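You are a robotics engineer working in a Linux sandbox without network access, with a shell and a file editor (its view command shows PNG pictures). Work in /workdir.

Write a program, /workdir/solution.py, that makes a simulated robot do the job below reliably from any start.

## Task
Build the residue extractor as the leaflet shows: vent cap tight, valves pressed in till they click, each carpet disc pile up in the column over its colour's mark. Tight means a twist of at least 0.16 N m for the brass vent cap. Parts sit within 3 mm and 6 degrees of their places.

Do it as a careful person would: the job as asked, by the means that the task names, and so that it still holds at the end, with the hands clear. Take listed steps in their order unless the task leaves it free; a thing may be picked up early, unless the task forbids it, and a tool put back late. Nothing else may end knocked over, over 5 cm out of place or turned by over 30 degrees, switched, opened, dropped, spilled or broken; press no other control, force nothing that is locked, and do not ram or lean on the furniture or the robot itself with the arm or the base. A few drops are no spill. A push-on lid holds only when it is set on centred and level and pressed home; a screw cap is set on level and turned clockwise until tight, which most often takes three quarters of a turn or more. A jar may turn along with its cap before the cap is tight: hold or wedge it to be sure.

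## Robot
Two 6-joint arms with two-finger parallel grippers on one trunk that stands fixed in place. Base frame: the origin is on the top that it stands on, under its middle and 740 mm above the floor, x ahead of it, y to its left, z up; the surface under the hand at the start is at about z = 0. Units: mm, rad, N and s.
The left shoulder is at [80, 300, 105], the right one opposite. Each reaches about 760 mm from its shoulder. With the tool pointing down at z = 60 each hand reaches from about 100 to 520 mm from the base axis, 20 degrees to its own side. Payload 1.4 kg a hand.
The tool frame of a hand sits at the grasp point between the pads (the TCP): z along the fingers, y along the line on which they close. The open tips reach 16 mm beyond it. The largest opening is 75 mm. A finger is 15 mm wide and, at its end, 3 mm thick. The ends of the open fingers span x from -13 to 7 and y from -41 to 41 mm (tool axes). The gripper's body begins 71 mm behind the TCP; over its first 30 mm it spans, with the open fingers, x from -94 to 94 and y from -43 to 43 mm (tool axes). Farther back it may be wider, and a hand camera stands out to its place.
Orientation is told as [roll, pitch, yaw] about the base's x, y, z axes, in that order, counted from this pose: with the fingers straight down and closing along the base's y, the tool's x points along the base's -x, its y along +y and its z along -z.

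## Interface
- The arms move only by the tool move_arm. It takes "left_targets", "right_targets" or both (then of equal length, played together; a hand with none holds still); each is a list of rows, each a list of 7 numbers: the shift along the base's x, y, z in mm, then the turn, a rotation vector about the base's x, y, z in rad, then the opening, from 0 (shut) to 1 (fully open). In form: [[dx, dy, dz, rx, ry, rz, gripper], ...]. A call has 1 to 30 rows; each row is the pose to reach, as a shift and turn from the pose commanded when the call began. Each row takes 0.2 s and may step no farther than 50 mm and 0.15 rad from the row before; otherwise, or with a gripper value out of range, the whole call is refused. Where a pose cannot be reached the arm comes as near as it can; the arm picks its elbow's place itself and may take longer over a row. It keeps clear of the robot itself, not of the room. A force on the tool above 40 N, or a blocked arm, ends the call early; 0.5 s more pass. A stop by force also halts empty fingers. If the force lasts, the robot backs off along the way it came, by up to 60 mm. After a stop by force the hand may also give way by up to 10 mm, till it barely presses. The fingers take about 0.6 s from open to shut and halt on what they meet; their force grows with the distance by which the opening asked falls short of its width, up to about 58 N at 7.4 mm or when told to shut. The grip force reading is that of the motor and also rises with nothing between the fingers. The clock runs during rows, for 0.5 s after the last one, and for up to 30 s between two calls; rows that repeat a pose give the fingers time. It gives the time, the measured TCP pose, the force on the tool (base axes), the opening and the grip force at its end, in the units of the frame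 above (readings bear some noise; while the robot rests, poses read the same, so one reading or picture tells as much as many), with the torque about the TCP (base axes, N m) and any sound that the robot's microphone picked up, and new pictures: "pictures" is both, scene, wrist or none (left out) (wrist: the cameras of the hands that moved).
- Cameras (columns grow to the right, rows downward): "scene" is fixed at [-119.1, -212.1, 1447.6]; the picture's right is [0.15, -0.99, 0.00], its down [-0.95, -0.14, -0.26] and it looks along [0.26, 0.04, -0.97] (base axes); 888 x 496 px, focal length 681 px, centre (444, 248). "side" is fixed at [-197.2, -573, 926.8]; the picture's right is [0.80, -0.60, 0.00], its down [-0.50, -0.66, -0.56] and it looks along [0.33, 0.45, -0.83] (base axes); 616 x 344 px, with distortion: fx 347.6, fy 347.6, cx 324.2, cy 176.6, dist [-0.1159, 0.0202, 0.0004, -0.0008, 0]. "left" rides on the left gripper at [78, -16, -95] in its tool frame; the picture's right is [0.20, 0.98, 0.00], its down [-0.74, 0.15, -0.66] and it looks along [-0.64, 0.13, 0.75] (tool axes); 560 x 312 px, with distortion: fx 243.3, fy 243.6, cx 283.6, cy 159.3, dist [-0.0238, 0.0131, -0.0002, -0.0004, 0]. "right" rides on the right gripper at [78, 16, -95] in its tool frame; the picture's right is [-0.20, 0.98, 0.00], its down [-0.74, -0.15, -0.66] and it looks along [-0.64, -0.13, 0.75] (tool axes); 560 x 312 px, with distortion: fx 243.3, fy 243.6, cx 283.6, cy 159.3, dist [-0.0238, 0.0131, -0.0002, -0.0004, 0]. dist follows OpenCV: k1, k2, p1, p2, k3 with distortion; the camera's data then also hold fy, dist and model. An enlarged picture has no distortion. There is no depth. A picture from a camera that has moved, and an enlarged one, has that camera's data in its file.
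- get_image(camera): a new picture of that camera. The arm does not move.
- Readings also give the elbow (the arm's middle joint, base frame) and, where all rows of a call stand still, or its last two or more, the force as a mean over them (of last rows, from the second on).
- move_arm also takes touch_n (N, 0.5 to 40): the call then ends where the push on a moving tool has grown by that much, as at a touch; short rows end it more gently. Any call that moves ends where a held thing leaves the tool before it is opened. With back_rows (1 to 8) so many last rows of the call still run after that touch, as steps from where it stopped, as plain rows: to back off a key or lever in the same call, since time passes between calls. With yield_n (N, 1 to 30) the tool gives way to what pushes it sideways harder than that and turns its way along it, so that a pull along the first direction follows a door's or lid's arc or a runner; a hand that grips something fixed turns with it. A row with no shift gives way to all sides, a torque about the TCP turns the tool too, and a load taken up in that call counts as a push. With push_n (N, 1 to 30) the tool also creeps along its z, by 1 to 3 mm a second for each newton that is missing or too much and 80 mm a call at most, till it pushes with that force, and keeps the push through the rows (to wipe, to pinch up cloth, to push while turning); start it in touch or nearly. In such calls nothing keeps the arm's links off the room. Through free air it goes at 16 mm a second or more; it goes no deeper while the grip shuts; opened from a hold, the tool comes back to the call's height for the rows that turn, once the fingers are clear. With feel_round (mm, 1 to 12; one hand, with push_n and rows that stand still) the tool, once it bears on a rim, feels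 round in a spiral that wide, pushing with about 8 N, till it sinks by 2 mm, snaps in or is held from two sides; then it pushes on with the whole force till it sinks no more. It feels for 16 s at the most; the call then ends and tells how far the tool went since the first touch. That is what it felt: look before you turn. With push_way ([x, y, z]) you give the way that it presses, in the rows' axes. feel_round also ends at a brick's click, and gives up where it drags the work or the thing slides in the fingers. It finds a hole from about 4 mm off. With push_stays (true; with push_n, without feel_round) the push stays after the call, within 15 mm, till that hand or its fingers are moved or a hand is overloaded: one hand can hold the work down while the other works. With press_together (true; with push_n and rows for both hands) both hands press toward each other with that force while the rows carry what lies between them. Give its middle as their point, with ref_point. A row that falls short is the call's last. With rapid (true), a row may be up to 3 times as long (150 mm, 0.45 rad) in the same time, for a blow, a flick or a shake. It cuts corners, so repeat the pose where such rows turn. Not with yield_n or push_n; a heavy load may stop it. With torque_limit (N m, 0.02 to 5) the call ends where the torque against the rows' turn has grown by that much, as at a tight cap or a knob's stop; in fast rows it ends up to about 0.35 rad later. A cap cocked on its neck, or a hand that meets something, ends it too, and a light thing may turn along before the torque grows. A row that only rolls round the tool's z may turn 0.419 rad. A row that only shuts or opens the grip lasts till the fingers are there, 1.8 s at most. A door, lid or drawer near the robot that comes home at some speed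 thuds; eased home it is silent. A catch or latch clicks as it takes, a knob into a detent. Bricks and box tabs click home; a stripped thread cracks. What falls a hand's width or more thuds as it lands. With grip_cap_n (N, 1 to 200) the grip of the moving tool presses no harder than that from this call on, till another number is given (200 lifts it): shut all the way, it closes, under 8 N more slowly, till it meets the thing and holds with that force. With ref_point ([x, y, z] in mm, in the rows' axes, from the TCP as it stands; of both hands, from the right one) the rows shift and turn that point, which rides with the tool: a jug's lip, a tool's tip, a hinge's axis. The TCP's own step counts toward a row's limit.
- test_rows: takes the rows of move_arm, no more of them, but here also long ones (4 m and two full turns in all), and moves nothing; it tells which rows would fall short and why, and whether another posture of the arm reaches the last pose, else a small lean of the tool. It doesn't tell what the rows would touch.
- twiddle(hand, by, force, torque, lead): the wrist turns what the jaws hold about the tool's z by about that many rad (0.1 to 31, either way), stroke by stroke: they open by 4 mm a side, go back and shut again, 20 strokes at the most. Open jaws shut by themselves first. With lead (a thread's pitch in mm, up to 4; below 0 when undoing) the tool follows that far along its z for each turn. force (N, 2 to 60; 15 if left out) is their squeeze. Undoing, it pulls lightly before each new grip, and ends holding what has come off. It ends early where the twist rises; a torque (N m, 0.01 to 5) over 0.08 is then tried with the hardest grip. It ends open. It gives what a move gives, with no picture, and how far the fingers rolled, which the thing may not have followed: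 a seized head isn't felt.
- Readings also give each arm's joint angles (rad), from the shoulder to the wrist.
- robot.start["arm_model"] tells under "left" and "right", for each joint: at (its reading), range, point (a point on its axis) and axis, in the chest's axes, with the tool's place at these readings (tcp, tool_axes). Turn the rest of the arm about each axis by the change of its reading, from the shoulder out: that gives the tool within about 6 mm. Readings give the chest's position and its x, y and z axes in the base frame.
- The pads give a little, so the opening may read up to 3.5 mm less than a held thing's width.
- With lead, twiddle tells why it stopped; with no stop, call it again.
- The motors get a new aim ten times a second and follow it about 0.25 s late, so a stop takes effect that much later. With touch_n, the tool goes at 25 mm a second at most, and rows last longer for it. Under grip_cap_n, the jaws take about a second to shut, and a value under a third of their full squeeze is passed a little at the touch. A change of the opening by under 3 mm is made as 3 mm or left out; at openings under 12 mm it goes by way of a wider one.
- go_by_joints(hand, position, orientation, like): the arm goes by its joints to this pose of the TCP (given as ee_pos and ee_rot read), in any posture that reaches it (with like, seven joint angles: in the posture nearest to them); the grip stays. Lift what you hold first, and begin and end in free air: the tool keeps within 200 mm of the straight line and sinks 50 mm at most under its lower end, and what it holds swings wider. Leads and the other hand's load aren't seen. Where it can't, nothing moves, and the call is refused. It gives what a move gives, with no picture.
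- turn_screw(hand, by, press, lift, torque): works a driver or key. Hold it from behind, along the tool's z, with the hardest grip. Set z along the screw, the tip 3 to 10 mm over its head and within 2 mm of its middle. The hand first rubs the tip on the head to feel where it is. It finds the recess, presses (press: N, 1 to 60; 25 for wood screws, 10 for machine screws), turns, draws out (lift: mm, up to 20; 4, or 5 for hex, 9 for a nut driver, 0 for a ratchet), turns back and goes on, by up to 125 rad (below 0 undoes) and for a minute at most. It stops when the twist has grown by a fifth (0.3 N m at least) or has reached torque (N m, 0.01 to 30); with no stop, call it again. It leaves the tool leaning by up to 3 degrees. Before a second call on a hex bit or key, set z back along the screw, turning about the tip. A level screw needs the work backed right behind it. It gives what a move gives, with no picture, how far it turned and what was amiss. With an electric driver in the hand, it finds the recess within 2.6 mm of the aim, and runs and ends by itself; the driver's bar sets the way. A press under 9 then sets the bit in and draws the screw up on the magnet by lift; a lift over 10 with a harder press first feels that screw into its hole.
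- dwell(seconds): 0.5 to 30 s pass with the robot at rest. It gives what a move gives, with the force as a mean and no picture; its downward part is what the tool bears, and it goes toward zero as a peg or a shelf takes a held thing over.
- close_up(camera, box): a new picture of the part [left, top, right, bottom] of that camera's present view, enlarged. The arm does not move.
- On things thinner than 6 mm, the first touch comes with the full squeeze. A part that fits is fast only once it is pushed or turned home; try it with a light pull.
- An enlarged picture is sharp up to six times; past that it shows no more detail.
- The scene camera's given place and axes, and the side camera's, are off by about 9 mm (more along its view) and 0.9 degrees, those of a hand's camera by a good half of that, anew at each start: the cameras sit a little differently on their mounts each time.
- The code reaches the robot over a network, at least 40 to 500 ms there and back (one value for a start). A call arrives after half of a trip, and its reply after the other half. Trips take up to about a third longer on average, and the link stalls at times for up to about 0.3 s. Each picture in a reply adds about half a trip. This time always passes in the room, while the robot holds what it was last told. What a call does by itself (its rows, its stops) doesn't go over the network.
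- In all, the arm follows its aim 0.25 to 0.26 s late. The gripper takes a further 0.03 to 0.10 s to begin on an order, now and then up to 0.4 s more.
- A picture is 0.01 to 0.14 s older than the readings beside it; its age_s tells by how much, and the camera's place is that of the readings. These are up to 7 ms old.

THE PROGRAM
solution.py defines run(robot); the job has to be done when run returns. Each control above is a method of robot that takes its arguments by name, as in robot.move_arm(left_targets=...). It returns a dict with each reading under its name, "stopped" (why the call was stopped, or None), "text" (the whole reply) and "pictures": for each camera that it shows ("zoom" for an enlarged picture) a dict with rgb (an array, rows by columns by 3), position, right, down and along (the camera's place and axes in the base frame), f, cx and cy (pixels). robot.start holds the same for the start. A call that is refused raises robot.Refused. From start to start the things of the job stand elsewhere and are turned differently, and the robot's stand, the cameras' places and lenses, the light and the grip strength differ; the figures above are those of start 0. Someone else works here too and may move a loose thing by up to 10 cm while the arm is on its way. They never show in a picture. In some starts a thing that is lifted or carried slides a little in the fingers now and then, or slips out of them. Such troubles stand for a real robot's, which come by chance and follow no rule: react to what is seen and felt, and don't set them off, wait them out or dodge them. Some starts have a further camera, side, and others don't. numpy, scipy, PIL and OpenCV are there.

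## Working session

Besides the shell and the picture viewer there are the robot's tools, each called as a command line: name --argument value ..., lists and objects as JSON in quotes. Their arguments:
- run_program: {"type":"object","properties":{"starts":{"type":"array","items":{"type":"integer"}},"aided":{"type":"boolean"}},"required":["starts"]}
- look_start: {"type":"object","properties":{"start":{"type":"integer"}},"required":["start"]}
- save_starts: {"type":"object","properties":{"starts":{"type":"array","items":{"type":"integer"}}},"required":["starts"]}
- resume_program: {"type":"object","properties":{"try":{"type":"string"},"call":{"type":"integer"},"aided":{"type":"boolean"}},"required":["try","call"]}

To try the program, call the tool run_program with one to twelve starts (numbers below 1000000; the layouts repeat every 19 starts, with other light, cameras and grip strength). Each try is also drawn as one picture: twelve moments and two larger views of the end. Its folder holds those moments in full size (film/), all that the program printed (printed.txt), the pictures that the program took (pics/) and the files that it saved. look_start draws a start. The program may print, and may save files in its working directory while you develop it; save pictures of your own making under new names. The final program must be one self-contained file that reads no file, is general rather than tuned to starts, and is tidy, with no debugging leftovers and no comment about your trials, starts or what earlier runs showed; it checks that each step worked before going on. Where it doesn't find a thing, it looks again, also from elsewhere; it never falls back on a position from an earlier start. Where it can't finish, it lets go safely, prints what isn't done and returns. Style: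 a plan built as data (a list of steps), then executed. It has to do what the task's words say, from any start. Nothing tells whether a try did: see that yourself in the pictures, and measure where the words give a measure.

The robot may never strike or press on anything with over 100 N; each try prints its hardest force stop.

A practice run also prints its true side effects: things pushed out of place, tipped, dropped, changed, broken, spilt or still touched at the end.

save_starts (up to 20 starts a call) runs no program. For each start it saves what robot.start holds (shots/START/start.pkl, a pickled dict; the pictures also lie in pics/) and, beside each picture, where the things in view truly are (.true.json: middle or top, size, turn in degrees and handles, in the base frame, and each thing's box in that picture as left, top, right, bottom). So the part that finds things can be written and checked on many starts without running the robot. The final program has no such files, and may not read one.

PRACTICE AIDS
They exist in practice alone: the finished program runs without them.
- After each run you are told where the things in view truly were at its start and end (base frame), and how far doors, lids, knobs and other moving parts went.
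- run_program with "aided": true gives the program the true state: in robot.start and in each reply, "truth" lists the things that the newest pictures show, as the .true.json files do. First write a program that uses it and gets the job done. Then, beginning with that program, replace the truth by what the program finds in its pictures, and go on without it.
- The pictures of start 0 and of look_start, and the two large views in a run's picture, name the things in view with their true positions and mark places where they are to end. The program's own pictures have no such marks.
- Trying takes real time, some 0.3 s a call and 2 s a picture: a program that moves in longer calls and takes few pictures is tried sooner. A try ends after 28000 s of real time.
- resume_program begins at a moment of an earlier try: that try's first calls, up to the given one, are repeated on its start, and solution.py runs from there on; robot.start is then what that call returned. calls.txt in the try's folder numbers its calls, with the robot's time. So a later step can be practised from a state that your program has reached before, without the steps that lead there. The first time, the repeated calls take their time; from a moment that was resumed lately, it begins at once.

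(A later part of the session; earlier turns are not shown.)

```bash
cd /workdir/src; wc -l *.py; cat p13_fit.py p14_plan.py
```

```text
   294 p10_scout.py
   276 p11_carry.py
   156 p12_work.py
   310 p13_fit.py
    91 p14_plan.py
   165 p1_geometry.py
   200 p2_shapes.py
   128 p3_parts.py
   375 p4_vision.py
    89 p5_body.py
   138 p6_search.py
   215 p7_hand.py
   127 p8_planner.py
   197 p9_cell.py
  2761 total
# ---------------------------------------------------------------- assembling

HOVER, NEAR = 14.0, 3.0
TWIST_WANTED, FREE_TWIST = 0.22, 0.1


@dataclass(frozen=True)
class Seat:
    """Where a part goes: in at a point of the part in another seat, or of the base.

    The fingers let go at one depth under that point, and the part sits within a range of depths.
    """
    kind: str
    on: "Seat"
    entry: tuple
    let_go: float
    depths: tuple
    push: float = 0.0
    pile: str = None

    def rests_on(self, other):
        return self == other or bool(self.on) and self.on.rests_on(other)


class Fitter:
    """Puts the parts into their seats and fastens them."""

    def __init__(self, scout):
        self.scout, self.cell, self.porter = scout, scout.cell, Porter(scout)
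        self.filled, self.fastened = {}, set()

    def supports(self, seat):
        """The things under a seat, from the base upward."""
        return self.supports(seat.on) + [self.filled[seat.on]] if seat.on else self.cell.all_of("base")

    def entry(self, seat, depth=0.0):
        return self.supports(seat)[-1].pose @ frame(np.subtract(seat.entry, UP * depth))

    def placing(self, seat, thing):
        """How far a part is off the axis of its seat, how much it leans, and how deep it is in."""
        local = inverse(turned_like(seat.kind, self.entry(seat), thing.pose)) @ thing.pose
        return norm(local[:2, 3]), norm(rotation_vector(local[:3, :3])), -local[2, 3]

    def sits(self, seat, thing, depths):
        aside, lean, depth = self.placing(seat, thing)
        return aside < 2.5 and lean < (0.1 if thing.small else 0.035) and depths[0] < depth < depths[1]

    def vacate(self, seat):
        for other in [other for other in self.filled if other.rests_on(seat)]:
            thing = self.filled.pop(other)
            self.fastened.discard(other)
            if other != seat and thing in self.cell.things:
                self.scout.forget(thing)

    def candidates(self, seat):
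        """The parts that could go into a seat; one that sits badly in it comes first."""
        things = self.cell.all_of(seat.kind)
        if seat.pile:
            names = name_piles([thing.pile for thing in things])
            things = [thing for thing, name in zip(things, names) if name == seat.pile]
        things = [thing for thing in things if thing not in self.filled.values()]
        return [thing for thing in things if thing.parent] or things

    def install(self, seat):
        """Makes one trip toward getting a part into a seat."""
        if not self.candidates(seat):
            self.scout.complete()
        things = self.candidates(seat)
        if not things:
            raise Trouble(f"no {seat.kind} was found")
        poses = equivalents(seat.kind, self.entry(seat, seat.let_go))
        base = self.supports(seat)[0]
        in_tank = max(0.0, carry(base.pose, UP * TANK_RIM)[2] - self.entry(seat)[2, 3])
        rise = seat.let_go + HOVER + in_tank
        trip = Relay(self.cell, things, lambda space, grips: Berth(space, grips, poses, 0, rise, (5.0, 2.5))).first_trip()
        trip = trip or self.clearing_trip(things)
        self.porter.pick(trip)
        if trip.final:
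            self.insert(trip.hand, seat, trip.put)
        else:
            self.porter.set_down(trip.hand, trip.put)

    def clearing_trip(self, things):
        """A trip that takes a neighbour away from parts that cannot be got at."""
        def gap(other):
            return min(other.solids.clearance(carry_balls(thing.pose, thing.shape.balls), 90)
                       for thing in things if thing is not other)

        others = [other for other in self.cell.all_of(*HOLDS) if not other.parent and [other] != things]
        for other in sorted(others, key=gap)[:4]:
            trip = gap(other) < 90 and Relay(self.cell, [other], away=[thing.centre for thing in things]).first_trip()
            if trip:
                return trip
        for thing in things:
            self.scout.doubt(thing.centre, 40)
        raise Trouble(f"no way was found to bring a {things[0].kind} to its place")

    def watchers(self, hand, seat, stance):
        """Brings the free hand's camera to look at a seat from the side; names the cameras to use."""
        cell, helper, entry = self.cell, self.cell.other(hand), self.entry(seat)
        own = unit(hand.camera.pose[:3, 3] - entry[:3, 3])
        rim = hand.load.shape.balls[hand.load.shape.balls[:, 2] < 10, :3]
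        targets = carry(entry, rim[::1 + len(rim) // 16] + UP * NEAR)
        postures = [hand.joints, solve_joints(hand.side, stance.tool)]
        if cell.face(helper, targets, lambda joints, ways: 4 * (ways @ own) ** 2, postures):
            return [hand.name, helper.name]
        return [hand.name, *cell.fixed]

    def look_at(self, names, seat, thing, margin=12.0):
        points = np.vstack([thing.points, carry(self.entry(seat), [(16, 16, 0), (-16, -16, 0), (0, 0, -14)])])
        return self.porter.look(names, [*self.supports(seat)[-2:], thing], points, margin)

    def insert(self, hand, seat, stance):
        """Carries the load to its seat, steers it in under two cameras' eyes, and lets go."""
        cell, porter, thing, support = self.cell, self.porter, hand.load, self.supports(seat)[-1]
        porter.bring(hand, stance)
        names = self.watchers(hand, seat, stance)
        cell.filter.loosen(support.slot, np.multiply(support.sigmas, 0.3 if support.parent else 0))
        for name in names:
            cell.take_bearings(cell.picture(name))
        self.check_load(hand, names, seat, stance)
        if self.placing(seat, thing)[2] < -2 * HOVER:
            porter.move_load(hand, self.entry(seat, -HOVER))
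        for _ in range(4):
            self.line_up(hand, names, seat)
            if self.enter(hand, names, seat):
                break
            porter.move_load(hand, shifted(thing.pose, UP * 6), free=False)
            cell.filter.loosen(thing.slot, SLIDE)
        else:
            raise Trouble(f"the {seat.kind} would not go in")
        if seat.push:
            self.bear_down(hand, thing, [seat.push / 2, seat.push])
        elif seat.let_go > 5:
            porter.move_load(hand, self.entry(seat, seat.let_go), free=False)
        porter.let_go(hand, stance)
        depth = seat.let_go if seat.push else np.mean(seat.depths)
        spread = 0.04 if thing.small else 0.015
        thing.put(turned_like(seat.kind, self.entry(seat, depth), thing.pose), [1, 1, 3, spread, spread, 0.01], support)
        porter.withdraw(hand, max(stance.rise, 25))
        if not self.verify(names, seat, thing, seat.depths):
            raise Trouble(f"the {seat.kind} does not sit right")
        self.filled[seat] = thing

    def check_load(self, hand, names, seat, stance):
        """Checks that the right part is in the hand, held so that it can go in, and its seat is there."""
        thing, support = hand.load, self.supports(seat)[-1]
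        seen = self.look_at(names, seat, thing, 25)
        if support not in seen:
            raise Trouble(f"the {support.kind} was not seen under the {seat.kind}")
        if thing not in seen:
            raise Trouble(f"the {seat.kind} has shifted in the fingers")
        if seat.pile:
            self.scout.note_pile(self.cell.zoom(hand.name, thing.points, 40), thing)
            if thing not in self.candidates(seat):
                raise Trouble(f"the disc in the hand is not the {seat.pile} one")
        goal = turned_like(seat.kind, self.entry(seat, seat.let_go), thing.pose)
        space = Space(self.cell, hand, postures=[self.cell.parking(self.cell.other(hand))])
        if crowding(space, replace(stance, tool=goal @ inverse(thing.local), rise=seat.let_go + NEAR), -0.5) == math.inf:
            raise Trouble(f"the {seat.kind} has slid too far in the fingers")

    def shoulder_swing(self, hand):
        """The twist of the load's foot for each mm that the shoulder alone raises it."""
        twist = joint_twists(hand.side, hand.joints, hand.load.pose[:3, 3])[:, 1]
        return twist / twist[2], 1 / twist[2]

    def line_up(self, hand, names, seat):
        """Steers the load to just over its seat, from where the shoulder alone can lower it in."""
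        thing, swing_up = hand.load, self.shoulder_swing(hand)[0]

        def miss():
            entry, foot = turned_like(seat.kind, self.entry(seat), thing.pose), thing.pose[:3, 3]
            return foot, twist_between(thing.pose, nudged(entry, swing_up * NEAR, entry[:3, 3]), foot)

        tolerances = (0.35, 0.35, 1.3, 0.03, 0.03, 0.1) if thing.small else (0.35, 0.35, 1.3, 0.01, 0.01, 0.004)
        scales = (np.eye(6) - np.outer(swing_up - np.eye(6)[2], np.eye(6)[2])) / np.c_[tolerances].T
        for _ in range(6):
            hand.steer(miss, scales)
            self.look_at(names, seat, thing)
            if np.abs(scales @ miss()[1]).max() < 1.4:
                break

    def enter(self, hand, names, seat):
        """Lowers the load into the mouth of its seat, and looks whether it went in."""
        thing = hand.load
        drop = min(seat.let_go + 1, 5.0) - self.placing(seat, thing)[2]
        goal = hand.joints - np.eye(6)[1] * drop * self.shoulder_swing(hand)[1]
        hand.glide(spaced(hand.joints, goal, 0.008), free=False)
        self.cell.filter.loosen(thing.slot, np.multiply(SLIDE, 0.5))
        hand.wrist.loosen()
        self.look_at(names, seat, thing)
        aside, lean, depth = self.placing(seat, thing)
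        return depth > (0.6 if seat.push else 2.0) and aside < 2 and lean < (0.12 if thing.small else 0.04)

    def bear_down(self, hand, thing, forces):
        """Pushes a gripped part down with growing force, till it clicks or the last force is reached."""
        cell, joints = self.cell, hand.joints
        rest, foot = hand.rest_aim, carry(inverse(hand.pose), thing.pose[:3, 3])
        per_newton, last, cell.sounds = hand.bias(joints, -UP, foot), 0.0, ""
        for force in forces:
            hand.send([rest + per_newton * level for level in ((last + force) / 2, force, force)])
            last = force
            if "snap" in cell.sounds or "click" in cell.sounds:
                break
        hand.send([rest + per_newton * last * share for share in (1.1, 1.1, 0.7, 0.3)])
        hand.send([hand.rest_aim])

    def verify(self, names, seat, thing, depths):
        """Looks, if need be from other sides, whether a part sits in its seat."""
        cell, seen = self.cell, False
        for attempt in range(3):
            if attempt:
                hand = self.scout.visit(thing.centre, thing.sights[-3:])
                names = [hand.name] if hand else cell.fixed
                cell.filter.loosen(thing.slot, [0.5, 0.5, 2, 0.02, 0.02, 0.005])
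            if thing in self.look_at(names, seat, thing, 20):
                seen = True
                if self.sits(seat, thing, depths):
                    return True
        if not seen:
            self.scout.forget(thing)
        return False

    def check_fastened(self, hand, seat, depths):
        """Counts a part as fastened if it is as deep as that takes it; else checks that it still sits."""
        thing = self.filled[seat]
        if self.verify([hand.name], seat, thing, depths):
            self.fastened.add(seat)
            return
        if thing not in self.cell.things or not self.sits(seat, thing, seat.depths):
            self.vacate(seat)
        raise Trouble(f"the {seat.kind} is not home")

    def press_home(self, seat):
        """Grips a valve from above and pushes it down till it clicks."""
        cell, thing, choices = self.cell, self.filled[seat], []
        grips = [grip for grip in grips_of(seat.kind) if grip.lean < 1]
        for hand in cell.hands:
            space = Space(cell, hand, [thing], postures=[cell.parking(cell.other(hand))])
            berth = Berth(space, grips, equivalents(seat.kind, thing.pose), 0, 30.0, (7.0, 4.0))
            costs = berth.costs + [grip.cost + 4 * grip.lean ** 2 for grip in grips]
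            choices += [(costs[index] - berth.rough[index].min() + berth.stance(index).cost, hand, grips[index],
                         berth.stance(index)) for index in np.argsort(costs)[:6] if costs[index] < math.inf]
        cost, hand, grip, stance = min(choices, key=lambda choice: choice[0], default=(math.inf, *[None] * 3))
        if cost == math.inf:
            raise Trouble("no hand can get over the valve")
        self.porter.reach(hand, thing, grip, stance)
        self.porter.pinch(hand, thing, grip, 60)
        self.bear_down(hand, thing, (6, 12, 18, 22, 25, 28, 31))
        hand.set_fingers(stance.opening)
        home = turned_like(seat.kind, self.entry(seat, VALVE_SPIGOT), thing.pose)
        thing.put(home, [0.5, 0.5, 3, 0.02, 0.02, 0.01], thing.parent)
        self.porter.withdraw(hand, stance.rise)
        self.check_fastened(hand, seat, (VALVE_SPIGOT - 1.8, VALVE_SPIGOT + 3))

    def best_stroke(self, cap):
        """The hand, grip and turns of the cap (clockwise) for the longest stroke with little lean."""
        cell, best = self.cell, (-math.inf, None, None, None)
        angles = np.arange(0, -4 * np.pi, -np.pi / 24)
        spins = np.array([turn(2, angle) for angle in angles])
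        for grip, hand in itertools.product(sorted(grips_of("cap"), key=lambda grip: grip.lean), cell.hands):
            penalty = 2 * grip.lean + grip.cost
            if grip.lean > 1 or 3.3 - penalty < best[0]:
                continue
            space = Space(cell, hand, [cap], postures=[cell.parking(cell.other(hand))])
            tools = frame(cap.pose[:3, 3]) @ spins @ grip.pose
            joints, above = (solve_joints(hand.side, shifted(tools, UP * height)) for height in (0, 25))
            good = (joint_room(joints) > 0.2) & (joint_room(above) > 0.05)
            good[good] = [space.clearance(each, grip.width + 14) > 3 for each in joints[good]]
            for first in np.flatnonzero(good[:48]):
                count = min(26, int(np.argmin(np.r_[good[first:], False])))
                score = count * np.pi / 24 - penalty - posture_cost(joints[first:first + count]).mean()
                if count > 4 and score > best[0]:
                    best = (score, hand, grip, spins[first:first + count])
        if not best[1]:
            raise Trouble("no hand can turn the cap")
        return best[1:]

    def screw_tight(self, seat):
        """Turns the cap stroke by stroke, till the twist has grown enough and the pads slip on it."""
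        cell, porter, cap = self.cell, self.porter, self.filled[seat]
        hand, grip, spins = self.best_stroke(cap)
        start = frame(cap.pose[:3, 3]) @ spins[0]
        stance = Stance(0.0, start @ grip.pose, start, 25.0, grip.width + 14)
        porter.reach(hand, cap, grip, stance)
        twists, turned = [], 0.0
        while not twists or twists[-1] - min(FREE_TWIST, np.median(twists[:-1] or FREE_TWIST)) < TWIST_WANTED:
            if turned > 50:
                raise Trouble("the cap does not get tight")
            porter.pinch(hand, cap, grip, 28 + 0.7 * max(0.0, turned - 25))
            twists.append(self.stroke(hand, cap, grip, spins))
            turned += len(spins) * np.pi / 24
            hand.set_fingers(stance.opening)
            cell.filter.loosen(cap.slot, [0.1, 0.1, 1.0, 0.01, 0.01, 0])
            hand.glide(solve_joints(hand.side, frame(cap.pose[:3, 3]) @ spins[::-1] @ grip.pose))
            self.look_at([hand.name], seat, cap, 25)
            porter.centre_on(hand, cap, grip, start)
        porter.withdraw(hand, stance.rise)
        self.check_fastened(hand, seat, (9.5, 13))

    def stroke(self, hand, cap, grip, spins):
        """One clockwise stroke under a light push. Returns the twist (N m) toward its end."""
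        path, twists = solve_joints(hand.side, frame(cap.pose[:3, 3]) @ spins @ grip.pose), []
        for piece in np.split(path[1:], [len(path) // 2]):
            hand.glide(piece, hold=2, free=False, force=-3 * UP, relax=False)
            rates = np.linalg.solve(joint_twists(hand.side, hand.joints, cap.centre), np.r_[0, 0, 0, -UP])
            lag = hand.aim - hand.wrist.joints - np.where(rates > 0, hand.leads[1], hand.leads[0])
            twists.append(float(lag * hand.STIFFNESS @ rates) / 1000)
        hand.send([hand.rest_aim])
        return max(twists)
# ------------------------------------------------------------------- the job

MOST_TROUBLES, MOST_TRIES = 40, 12


@dataclass(frozen=True)
class Step:
    """A skill of the fitter, to be used on a seat till it is filled or, for fastening, fast."""
    title: str
    skill: object
    seat: Seat

    def is_done(self, fitter):
        return self.seat in (fitter.filled if self.skill is Fitter.install else fitter.fastened)


def make_plan(marks):
    """The leaflet's steps in their order, for the colours that are marked at the stations."""
    cap = Seat("cap", None, STUB, 9, (5, 13))
    rack = Seat("rack", None, (0, 0, TANK_RIM), TANK_RIM - DECK + 1, (70, 74.5))
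    vials = [Seat("vial", rack, (x, 0, RACK_RIM), 15, (19, 24)) for x in STATIONS]
    lid = Seat("lid", None, (0, 0, TANK_RIM), LID_LIP + 1, (5, 10))
    valves = [Seat("valve", lid, (x, 0, PORT_TOP), 3, (1, 14), push=6) for x in STATIONS]
    columns = [Seat("column", valve, (0, 0, VALVE_TOP), 13, (10.5, 15.5)) for valve in valves]
    discs = [Seat("disc", column, (0, 0, CUP_RIM), 3.5, (9, 14), pile=mark) for column, mark in zip(columns, marks)]
    plan = [Step("set the vent cap on", Fitter.install, cap), Step("screw the vent cap tight", Fitter.screw_tight, cap),
            Step("put the rack into the tank", Fitter.install, rack)]
    plan += [Step(f"put vial {n} into the rack", Fitter.install, vial) for n, vial in enumerate(vials, 1)]
    plan += [Step("put the lid on", Fitter.install, lid)]
    for n, valve in enumerate(valves, 1):
        plan += [Step(f"set valve {n} on its port", Fitter.install, valve),
                 Step(f"press valve {n} home", Fitter.press_home, valve)]
    plan += [Step(f"put column {n} into its valve", Fitter.install, column) for n, column in enumerate(columns, 1)]
    return plan + [Step(f"put the {disc.pile} disc into its column", Fitter.install, disc) for disc in discs]


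class Job:
    """Works through the plan, and after any trouble tidies up, looks again and goes on."""

    def __init__(self, robot):
        self.cell = Cell(robot)
        self.scout = Scout(self.cell)
        self.fitter = Fitter(self.scout)
        self.plan, self.tries, self.troubles, self.tidy = [], {}, 0, True

    def open_steps(self):
        return [step for step in self.plan if not step.is_done(self.fitter)]

    def advance(self):
        """Does the next thing that is due, and tells whether there is any sense in going on."""
        if not self.tidy:
            self.fitter.porter.recover()
            self.tidy = True
        if not self.plan:
            self.scout.survey()
            self.plan = make_plan(self.scout.read_marks())
        if self.scout.unsettled:
            self.scout.complete()
        step = next(iter(self.open_steps()), None)
        self.tries[step] = self.tries.get(step, 0) + 1
        if step is None or self.tries[step] > MOST_TRIES:
            return False
        step.skill(self.fitter, step.seat)
        return True

    def work(self):
        while self.troubles < MOST_TROUBLES:
            try:
                if not self.advance():
                    break
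            except Trouble as trouble:
                print("Trouble:", trouble)
                self.troubles, self.tidy = self.troubles + 1, False

    def finish(self):
        """Empties the hands, parks the arms and says what is left undone."""
        for action in (self.fitter.porter.recover, *(partial(self.cell.park, hand) for hand in self.cell.hands)):
            try:
                action()
            except Trouble as trouble:
                print("Trouble:", trouble)
        left = [step.title for step in self.open_steps()] if self.plan else ["the whole job"]
        print("Not done: " + "; ".join(left) if left else "The extractor is built.")


def run(robot):
    job = Job(robot)
    try:
        job.work()
    finally:
        job.finish()
```

```bash
cd /workdir/src; cat p11_carry.py p12_work.py
```

```text
# ------------------------------------------------------ planning grips and carries

@dataclass(frozen=True)
class Hold:
    """A place on a part's axis where the pads can bear, and how the tool may lean there."""
    width: float
    span: tuple
    heights: tuple
    leans: range
    depths: tuple = (12.5, 9.0)
    spin: float = 0.0
    cost: float = 0.0


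HOLDS = {
    "cap": [Hold(27.4, (0, 15), (10,), range(-144, 150, 8)), Hold(27.4, (0, 15), (5,), range(112, 250, 8))],
    "vial": [Hold(22, (0, 56), (50, 45), range(-56, 100, 8))],
    "valve": [Hold(19, (11, 34), (27, 23), range(-96, 140, 8))],
    "column": [Hold(28.8, (54.6, CUP_RIM), (60.5,), range(-96, 140, 8))],
    "disc": [Hold(19.5, (0, 13), (10, 7), range(-144, 150, 8), (13.5, 11.5)),
             Hold(20.9, (0, 13), (4.5, 2.5), range(112, 250, 8), (13.5, 11.5))],
    "rack": [Hold(5.6, (30, 61.7), (53,), range(-32, 48, 8), (9.0,), spin=np.pi / 2),
             Hold(26.8, (30, 61.7), (53,), range(-32, 48, 8), (9.0,), cost=0.6)],
    "lid": [Hold(27.6, (13.5, 27.7), (22, 24), range(-32, 48, 8), (12.5, 10.5))],
}
STEADY_TILTS = {"valve": (90,), "column": (82,), "vial": (0,), "disc": (0, 90), "cap": (0, 90)}
TRIP_COST, MOST_TRIPS, LIFT = 1.5, 3, 30.0


@dataclass
class Grip:
    """The tool's pose in the frame of the part that it holds, at a height on the part's axis."""
    pose: np.ndarray
    width: float
    height: float
    cost: float = 0.0

    @property
    def lean(self):
        return angle_between(self.pose[:3, 2], -UP)

    def load(self, thing):
        return carry_balls(inverse(self.pose), thing.shape.balls)


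def pad_contact(tool, hold):
    """The length of the held axis that lies on the pads, allowing for a miss."""
    x, _, z = carry(inverse(tool), np.outer(np.arange(*hold.span, 0.5), UP)).T
    return min(0.5 * np.sum((z + dz < FINGER_TIP) & (z + dz > -8) & (x + dx < FINGER_FRONT)
                            & (x + dx > np.maximum(finger_back(z + dz), -13)))
               for dx, dz in ((1.2, 0), (-1.2, 0), (0, 1.2)))


@lru_cache(maxsize=None)
def grips_of(kind):
    grips, solids = [], SHAPES[kind].solids
    for hold in HOLDS[kind]:
        for height, lean, depth in itertools.product(hold.heights, hold.leans, hold.depths):
            pad = (max(-3, (FINGER_FRONT + finger_back(depth)) / 2), 0, depth)
            tool = (frame(UP * height) @ turn(2, hold.spin) @ turn(1, -math.radians(lean))
                    @ frame(axes=FINGERS_DOWN) @ inverse(frame(pad)))
            body = np.vstack([finger_balls(round(hold.width + 8)), palm_balls(1), palm_balls(-1)])
            contact = pad_contact(tool, hold)
            if contact >= 3.5 and solids.clearance(carry_balls(tool, body)) > 1:
                grips.append(Grip(tool, hold.width, height, hold.cost + 0.08 * max(0, 12 - contact)))
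    return grips


def equivalents(kind, pose):
    """The poses in which a part fills the same place; of a lying one, some have their y level."""
    if kind not in RESTING_TILTS:
        return pose @ np.array([turn(2, 0), turn(2, np.pi)])
    if abs(pose[2, 2]) < 0.97:
        pose = pose @ turn(2, math.atan2(pose[2, 1], pose[2, 0]))
    spins = range(0, 360, 15) if abs(pose[2, 2]) > 0.5 else (0, 15, 165, 180, 195, 345)
    return pose @ np.array([turn(2, math.radians(spin)) for spin in spins])


def turned_like(kind, pose, model):
    """Among the poses that fill the same place as a part's, the one turned most like a model."""
    if kind in RESTING_TILTS:
        return frame(pose[:3, 3], swing(model[:3, 2], pose[:3, 2]) @ model[:3, :3])
    return pose if pose[:3, 0] @ model[:3, 0] > 0 else pose @ turn(2, np.pi)


@dataclass
class Stance:
    """The tool at a part, the height from which it comes down, and the fingers' opening."""
    cost: float = math.inf
    tool: np.ndarray = None
    part: np.ndarray = None
    rise: float = 0.0
    opening: float = 0.0

    @property
    def above(self):
        return shifted(self.tool, UP * self.rise)

    def raised(self, space, load=None):
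        return replace(self, rise=space.headroom(self.tool, self.opening, load, self.rise))


class Berth:
    """The ways in which one arm can hold a part at a place, and come straight up off it.

    The place is a list of poses, any of which will do at its price. The cost
    of a grip is a lower bound until its stance has been worked out.
    """

    def __init__(self, space, grips, poses, prices=0.0, rise=LIFT, gaps=(8.0, 4.0)):
        self.space, self.grips, self.poses, self.rise, self.gaps = space, grips, poses, rise, gaps
        self.tools = poses @ np.array([grip.pose for grip in grips])[:, None]
        joints, above = (solve_joints(space.side, shifted(self.tools, UP * height)) for height in (0, rise))
        self.rough = np.maximum(posture_cost(joints), posture_cost(above)) + prices
        tips = finger_balls(round(grips[-1].width + 2 * gaps[-1]))[:20] + [0, 0, 0, 0.8]
        balls = np.vstack([tips, palm_balls(space.side) + [0, 0, 0, 2]])
        lowest = (self.tools[..., 2, :3] @ balls[:, :3].T - balls[:, 3]).min(-1) + self.tools[..., 2, 3]
        self.rough[(lowest < 0) | (np.abs(above - joints).max(-1) > 1.0)] = math.inf
        self.costs, self.stances = self.rough.min(1), {}

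    def stance(self, index):
        if index not in self.stances:
            best = Stance()
            for pose in np.argsort(self.rough[index])[:40]:
                for rank, gap in enumerate(self.gaps):
                    cost = self.rough[index, pose] + 0.5 * rank
                    if cost < best.cost - 0.15:
                        stance = Stance(cost, self.tools[index, pose], self.poses[pose], self.rise,
                                        self.grips[index].width + 2 * gap)
                        stance.cost += 3.0 * crowding(self.space, stance)
                        best = stance if stance.cost < best.cost else best
            self.stances[index], self.costs[index] = best, best.cost
        return self.stances[index]

    def ban(self, index):
        self.stances[index], self.costs[index] = Stance(), math.inf


def crowding(space, stance, least=0.8):
    """From 0 with ample room around the way down to 1 with none; infinite if it is blocked."""
    path = solve_joints(space.side, np.array([shifted(stance.tool, UP * height)
                                              for height in (0, *spaced([0], [stance.rise], 12)[:, 0])]))
    if joint_room(path).min() < 0:
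        return math.inf
    room = 9.0
    for joints in path:
        room = space.clearance(joints, stance.opening, limit=room, floor=False)
        if room < least:
            return math.inf
    near_body = min(space.gaps(joints, stance.opening)[2] for joints in path[[0, -1]]) < 24
    if near_body and not space.hand.permits(path[::-1], stance.opening):
        return math.inf
    return (1 - room / 9) ** 2


def free_spots(cell, kind, count=10, away=()):
    """Places on the bare table, among the known things, at which a part can be set down."""
    solids = Solids.join([STAND] + [thing.solids for thing in cell.things if not thing.held])
    spots = SPOTS[norm(SPOTS - [280, 0, 0], axis=1) < 560]
    room = np.min([solids.heights(spots + UP * z).max(0).min(0) for z in (4, 40)], axis=0) - SHAPES[kind].radius
    known = ConvexHull([thing.centre[:2] for thing in cell.things]).equations
    outside = np.maximum(0, (spots[:, :2] @ known[:, :2].T + known[:, 2]).max(1))
    costs = np.abs(spots - [280, 0, 0]) @ [1 / 300, 1 / 250, 0] - np.minimum(room, 50) / 25 + outside / 40
    costs[(room < 10) | (outside > 90)] = math.inf
    for point in away:
        costs[norm(spots[:, :2] - point[:2], axis=1) < 90 + SHAPES[kind].radius] = math.inf
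    found = []
    while len(found) < count and costs.min() < math.inf:
        found.append(spots[np.argmin(costs)])
        costs[norm(spots - found[-1], axis=1) < 70] = math.inf
    return found


def shelves(cell, kind, away=()):
    """Where a part can be left on the table: how it rests, and poses and prices for letting go."""
    found = []
    for spot, tilt in itertools.product(free_spots(cell, kind, away=away), STEADY_TILTS.get(kind, (0,))):
        leans, risk = (0, -5, 5, -10, 10) if tilt else (0,), 0.6 if tilt and kind in ("disc", "cap") else 0.0
        for yaw in np.arange(8 if tilt else 1 if kind in RESTING_TILTS else 4) * np.pi / 4:
            poses = [equivalents(kind, shifted(resting(kind, tilt + lean, yaw), spot)) for lean in leans]
            found.append((poses[0], np.vstack(poses), np.repeat(np.abs(leans) / 12 + risk, len(poses[0]))))
    return found


@dataclass
class Trip:
    """One hand's trip with a part, which ends at its goal or, short of that, on the table."""
    hand: Hand
    thing: Thing
    grip: Grip
    take: Stance
    put: Stance
    final: bool


class Relay:
    """Finds how the hands get one of some like parts to a goal, if need be by way of the table.

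    The goal makes berths of a space and the grips; without one, any free place will do.
    """

    def __init__(self, cell, things, goal=None, away=()):
        self.cell, self.things, self.goal, self.away = cell, things, goal, away
        self.kind, self.grips = things[0].kind, grips_of(things[0].kind)
        self.spaces = [self.space(hand, things if len(things) == 1 else ()) for hand in cell.hands]
        self.takes = [[Berth(self.space(hand, [thing]), self.grips, equivalents(self.kind, thing.pose))
                       for thing in things] for hand in cell.hands]
        self.puts = [[goal(space, self.grips)] if goal else [] for space in self.spaces]

    def space(self, hand, without):
        return Space(self.cell, hand, without, postures=[self.cell.parking(self.cell.other(hand))])

    def first_trip(self):
        cost, trip = self.search() if self.goal else (math.inf, None)
        if cost > TRIP_COST + 3.5:
            for rests, poses, prices in shelves(self.cell, self.kind, self.away):
                for space, takes, puts in zip(self.spaces, self.takes, self.puts):
                    takes.append(Berth(space, self.grips, rests))
                    puts.append(Berth(space, self.grips, poses, prices, gaps=(6.0, 3.0)))
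            cost, trip = self.search()
        return trip

    def cheapest(self):
        """The cheapest legs by the costs known so far, each as hand, grip and two berths."""
        takes, puts = (np.array([[berth.costs for berth in row] for row in rows]) for rows in (self.takes, self.puts))
        sources, goals = len(self.things), 1 if self.goal else puts.shape[1]
        reached = np.r_[np.zeros(sources), np.full(takes.shape[1] - sources, math.inf)]
        trail = []
        for _ in range(MOST_TRIPS if self.goal else 1):
            held = reached[:, None] + takes
            total = held.min(1, keepdims=True) + puts + [grip.cost + TRIP_COST for grip in self.grips]
            reached = np.r_[np.full(sources, math.inf), total.min((0, 2))[goals:]]
            trail.append((held, total))
        del trail[1 + int(np.argmin([total[:, :goals].min() for _, total in trail])):]
        place = int(np.argmin(trail[-1][1].min((0, 2))[:goals]))
        cost, legs = trail[-1][1][:, place].min(), []
        for held, total in reversed(trail) if cost < math.inf else ():
            hand, grip = np.unravel_index(np.argmin(total[:, place]), total[:, place].shape)
            origin = int(np.argmin(held[hand, :, grip]))
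            legs.insert(0, (hand, grip, self.takes[hand][origin], self.puts[hand][place]))
            place = origin - sources + goals
        return cost, legs

    def search(self):
        """The cost of the best relay that holds up to a closer check, and its first trip."""
        best, detours = (math.inf, None), 0
        for _ in range(1500):
            bound, legs = self.cheapest() if self.puts[0] else (math.inf, [])
            cost = sum(TRIP_COST + self.grips[grip].cost + take.stance(grip).cost + put.stance(grip).cost
                       for _, grip, take, put in legs) if legs else math.inf
            best = min(best, (cost, legs), key=lambda item: item[0])
            if best[0] > bound + 0.3:
                continue
            if not best[1] or detours > 10:
                break
            side, index, take, put = best[1][0]
            trip = self.trip(side, index, take, put, bool(self.goal) and len(best[1]) == 1)
            blocked = self.blocked_berth(trip, take, put)
            if not blocked:
                return best[0], trip
            blocked.ban(index)
            best, detours = (math.inf, None), detours + 1
        return math.inf, None

    def trip(self, side, index, take, put, final):
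        thing, grip = self.things[self.takes[side].index(take)], self.grips[index]
        stances = [berth.stance(index).raised(take.space, grip.load(thing)) for berth in (take, put)]
        return Trip(self.cell.hands[side], thing, grip, *stances, final)

    def blocked_berth(self, trip, take, put):
        """The berth, if any, to which there is no path through the air."""
        hand, load = trip.hand, trip.grip.load(trip.thing)
        start, end = (solve_joints(hand.side, stance.above) for stance in (trip.take, trip.put))
        if self.space(hand, ()).route(hand.joints, start, max(hand.opening, trip.take.opening)) is None:
            return take
        return put if take.space.route(start, end, trip.grip.width, load) is None else None
# ------------------------------------------------------------ handling the parts

SQUEEZES = {"rack": 45, "lid": 50, "disc": 10}
IN_FINGERS = [1.2, 0.4, 1.2, 0.015, 0.05, 0.015]
SLIDE = [2.0, 0.1, 2.0, 0.005, 0.06, 0.005]


class Porter:
    """Picks parts up and sets them down, and gets the hands out of trouble."""

    def __init__(self, scout):
        self.scout, self.cell, self.source = scout, scout.cell, None

    def look(self, names, things, points, margin=12.0):
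        """Fits things in enlarged pictures of some points, and returns those that were seen."""
        views = [self.cell.zoom(name, points, margin) for name in names]
        return {thing for view in views for thing in things if self.cell.observe(view, thing)}

    def reach(self, hand, thing, grip, stance):
        """Brings the open fingers down around a part, and returns its pose as the grip takes it."""
        cell = self.cell
        cell.park(cell.other(hand))
        cell.travel(hand, solve_joints(hand.side, stance.above), stance.opening)
        if thing.parent:
            cell.take_bearings(cell.picture(hand.name))
            self.look([hand.name], [thing.parent, thing], thing.points, 25)
        else:
            self.scout.recheck(hand, thing)
        part = turned_like(thing.kind, thing.pose, stance.part)
        change = twist_between(stance.part, part, thing.centre)
        stance = replace(stance, tool=part @ grip.pose)
        if thing not in cell.things or norm(change[:3]) > 20 or norm(change[3:]) > 0.3:
            raise Trouble(f"the {thing.kind} is no longer where it was")
        if crowding(Space(cell, hand, [thing]), stance, 0.0) == math.inf or self.lowest(stance) < -0.5:
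            raise Trouble(f"there is no room for the fingers at the {thing.kind}")
        hand.glide(hand.line(stance.above, stance.tool))
        return self.centre_on(hand, thing, grip, part)

    @staticmethod
    def lowest(stance):
        balls = carry_balls(stance.tool, finger_balls(round(stance.opening)))
        return (balls[:, 2] - balls[:, 3]).min()

    def centre_on(self, hand, thing, grip, part):
        """Steers the fingers, which are around a part already, to their exact place on it."""
        def miss():
            place = hand.pose[:3, 3]
            return place, twist_between(hand.pose, turned_like(thing.kind, thing.pose, part) @ grip.pose, place)

        points = thing.points if thing.small else carry(hand.pose, [(0, 45, 25), (0, -45, 25), (0, 0, -10)])
        if thing not in self.look([hand.name], [thing], points):
            self.look([hand.name], [thing], points, 40)
        if norm(miss()[1][:3]) > 8:
            raise Trouble(f"the fingers have missed the {thing.kind}")
        hand.steer(miss, np.diag([1.2, 1.2, 1.0, 25, 25, 25]))
        return turned_like(thing.kind, thing.pose, part)

    def pinch(self, hand, thing, grip, squeeze):
        hand.set_fingers(0, squeeze)
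        if not -5 < hand.opening - grip.width < 3:
            raise Trouble(f"the fingers did not close on the {thing.kind} as they should")

    def pick(self, trip):
        hand, thing, grip = trip.hand, trip.thing, trip.grip
        part = self.reach(hand, thing, grip, trip.take)
        self.pinch(hand, thing, grip, SQUEEZES.get(thing.kind, 20))
        local, self.source = inverse(hand.pose) @ part, None if thing.parent else part
        hold, across = carry(local, UP * grip.height), local[:3, :3] @ grip.pose[:3, 1]
        centring = np.r_[0, -hold[1], 0, rotation_vector(swing(across, [0, 1, 0]))]
        thing.put(hand.pose @ nudged(local, centring, hold), IN_FINGERS, hand.wrist)
        hand.load, hand.load_width = thing, grip.width
        hand.glide(hand.line(shifted(hand.pose, UP * trip.take.rise)), hold=1)

    def bring(self, hand, stance):
        """Carries the load to above a stance, and allows for its having slid on the way."""
        self.cell.travel(hand, solve_joints(hand.side, stance.above))
        if hand.opening < hand.load_width - 6:
            raise Trouble(f"the {hand.load.kind} has slipped out of the fingers")
        self.cell.filter.loosen(hand.load.slot, SLIDE)

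    def move_load(self, hand, goal, **options):
        """Moves the load in a straight line to a pose."""
        tool = turned_like(hand.load.kind, goal, hand.load.pose) @ inverse(hand.load.local)
        hand.glide(hand.line(tool, step=6.0), **options)

    def let_go(self, hand, stance):
        hand.set_fingers(stance.opening)
        hand.load, hand.load_width = None, 0.0

    def withdraw(self, hand, rise):
        hand.glide(hand.line(shifted(hand.pose, UP * rise)), hold=2)

    def set_down(self, hand, stance):
        cell, thing = self.cell, hand.load
        self.bring(hand, stance)
        cell.take_bearings(cell.picture(hand.name))
        self.look([hand.name], [thing], thing.points)
        self.move_load(hand, shifted(stance.part, -UP), free=False)
        self.let_go(hand, stance)
        thing.put(*settled(thing))
        self.withdraw(hand, stance.rise)
        self.scout.confirm(hand.name, thing, SURE_MERIT)

    def set_aside(self, hand):
        """Puts the load back or on a free place, held as it is; failing that, lets go just over one."""
        cell, thing = self.cell, hand.load
        cell.park(cell.other(hand))
        grip, space = Grip(inverse(thing.local), hand.load_width, 0.0), Space(cell, hand)
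        places = [(poses, prices) for _, poses, prices in shelves(cell, thing.kind)]
        if self.source is not None:
            places.append((equivalents(thing.kind, self.source), 0.3))
        for height in (0, 8, 20):
            berths = [Berth(space, [grip], shifted(poses, UP * height), prices, gaps=(6.0, 3.0))
                      for poses, prices in places]
            stances = [berth.stance(0) for berth in sorted(berths, key=lambda berth: berth.costs[0])[:20]]
            for stance in sorted((each for each in stances if each.cost < math.inf), key=lambda each: each.cost)[:6]:
                stance = stance.raised(space, hand.load_balls)
                if space.route(hand.joints, solve_joints(hand.side, stance.above), grip.width, hand.load_balls):
                    return self.set_down(hand, stance)
        raise Trouble(f"there is no place to put the {thing.kind} down")

    def back_off(self, hand):
        """Raises a hand till it and its load are clear of everything."""
        rise = Space(self.cell, hand).headroom(hand.pose, hand.opening, hand.load_balls)
        if rise:
            hand.glide(hand.line(shifted(hand.pose, UP * rise)), free=False)

    def write_off(self, hand):
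        """Notes that the load is gone, most likely to somewhere under the hand."""
        thing, hand.load, hand.load_width = hand.load, None, 0.0
        thing.put(*settled(thing))
        self.scout.forget(thing)
        self.scout.doubt(thing.centre, 80)

    def recover(self):
        """Leaves both hands empty and clear of everything."""
        for hand in self.cell.hands:
            if hand.load:
                hand.set_fingers(0)
            if hand.load and hand.opening < max(hand.load_width - 6, 2):
                self.write_off(hand)
            if not hand.load and hand.grip == 0:
                hand.set_fingers(hand.opening + 12)
            self.back_off(hand)
        for hand in self.cell.hands:
            if hand.load:
                self.set_aside(hand)


def settled(thing):
    """The pose in which a part would come to rest on the table under it, and its sigmas."""
    pose, place = thing.pose, thing.centre * [1, 1, 0]
    tilt = min(RESTING_TILTS.get(thing.kind, (0,)),
               key=lambda tilt: abs(tilt - math.degrees(angle_between(pose[:3, 2], UP))))
    x, y, _ = pose[:3, 2 if tilt % 180 else 0]
    return shifted(resting(thing.kind, tilt, math.atan2(y, x)), place), [3, 3, 0.25, 0.015, 0.015, 0.08]
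```

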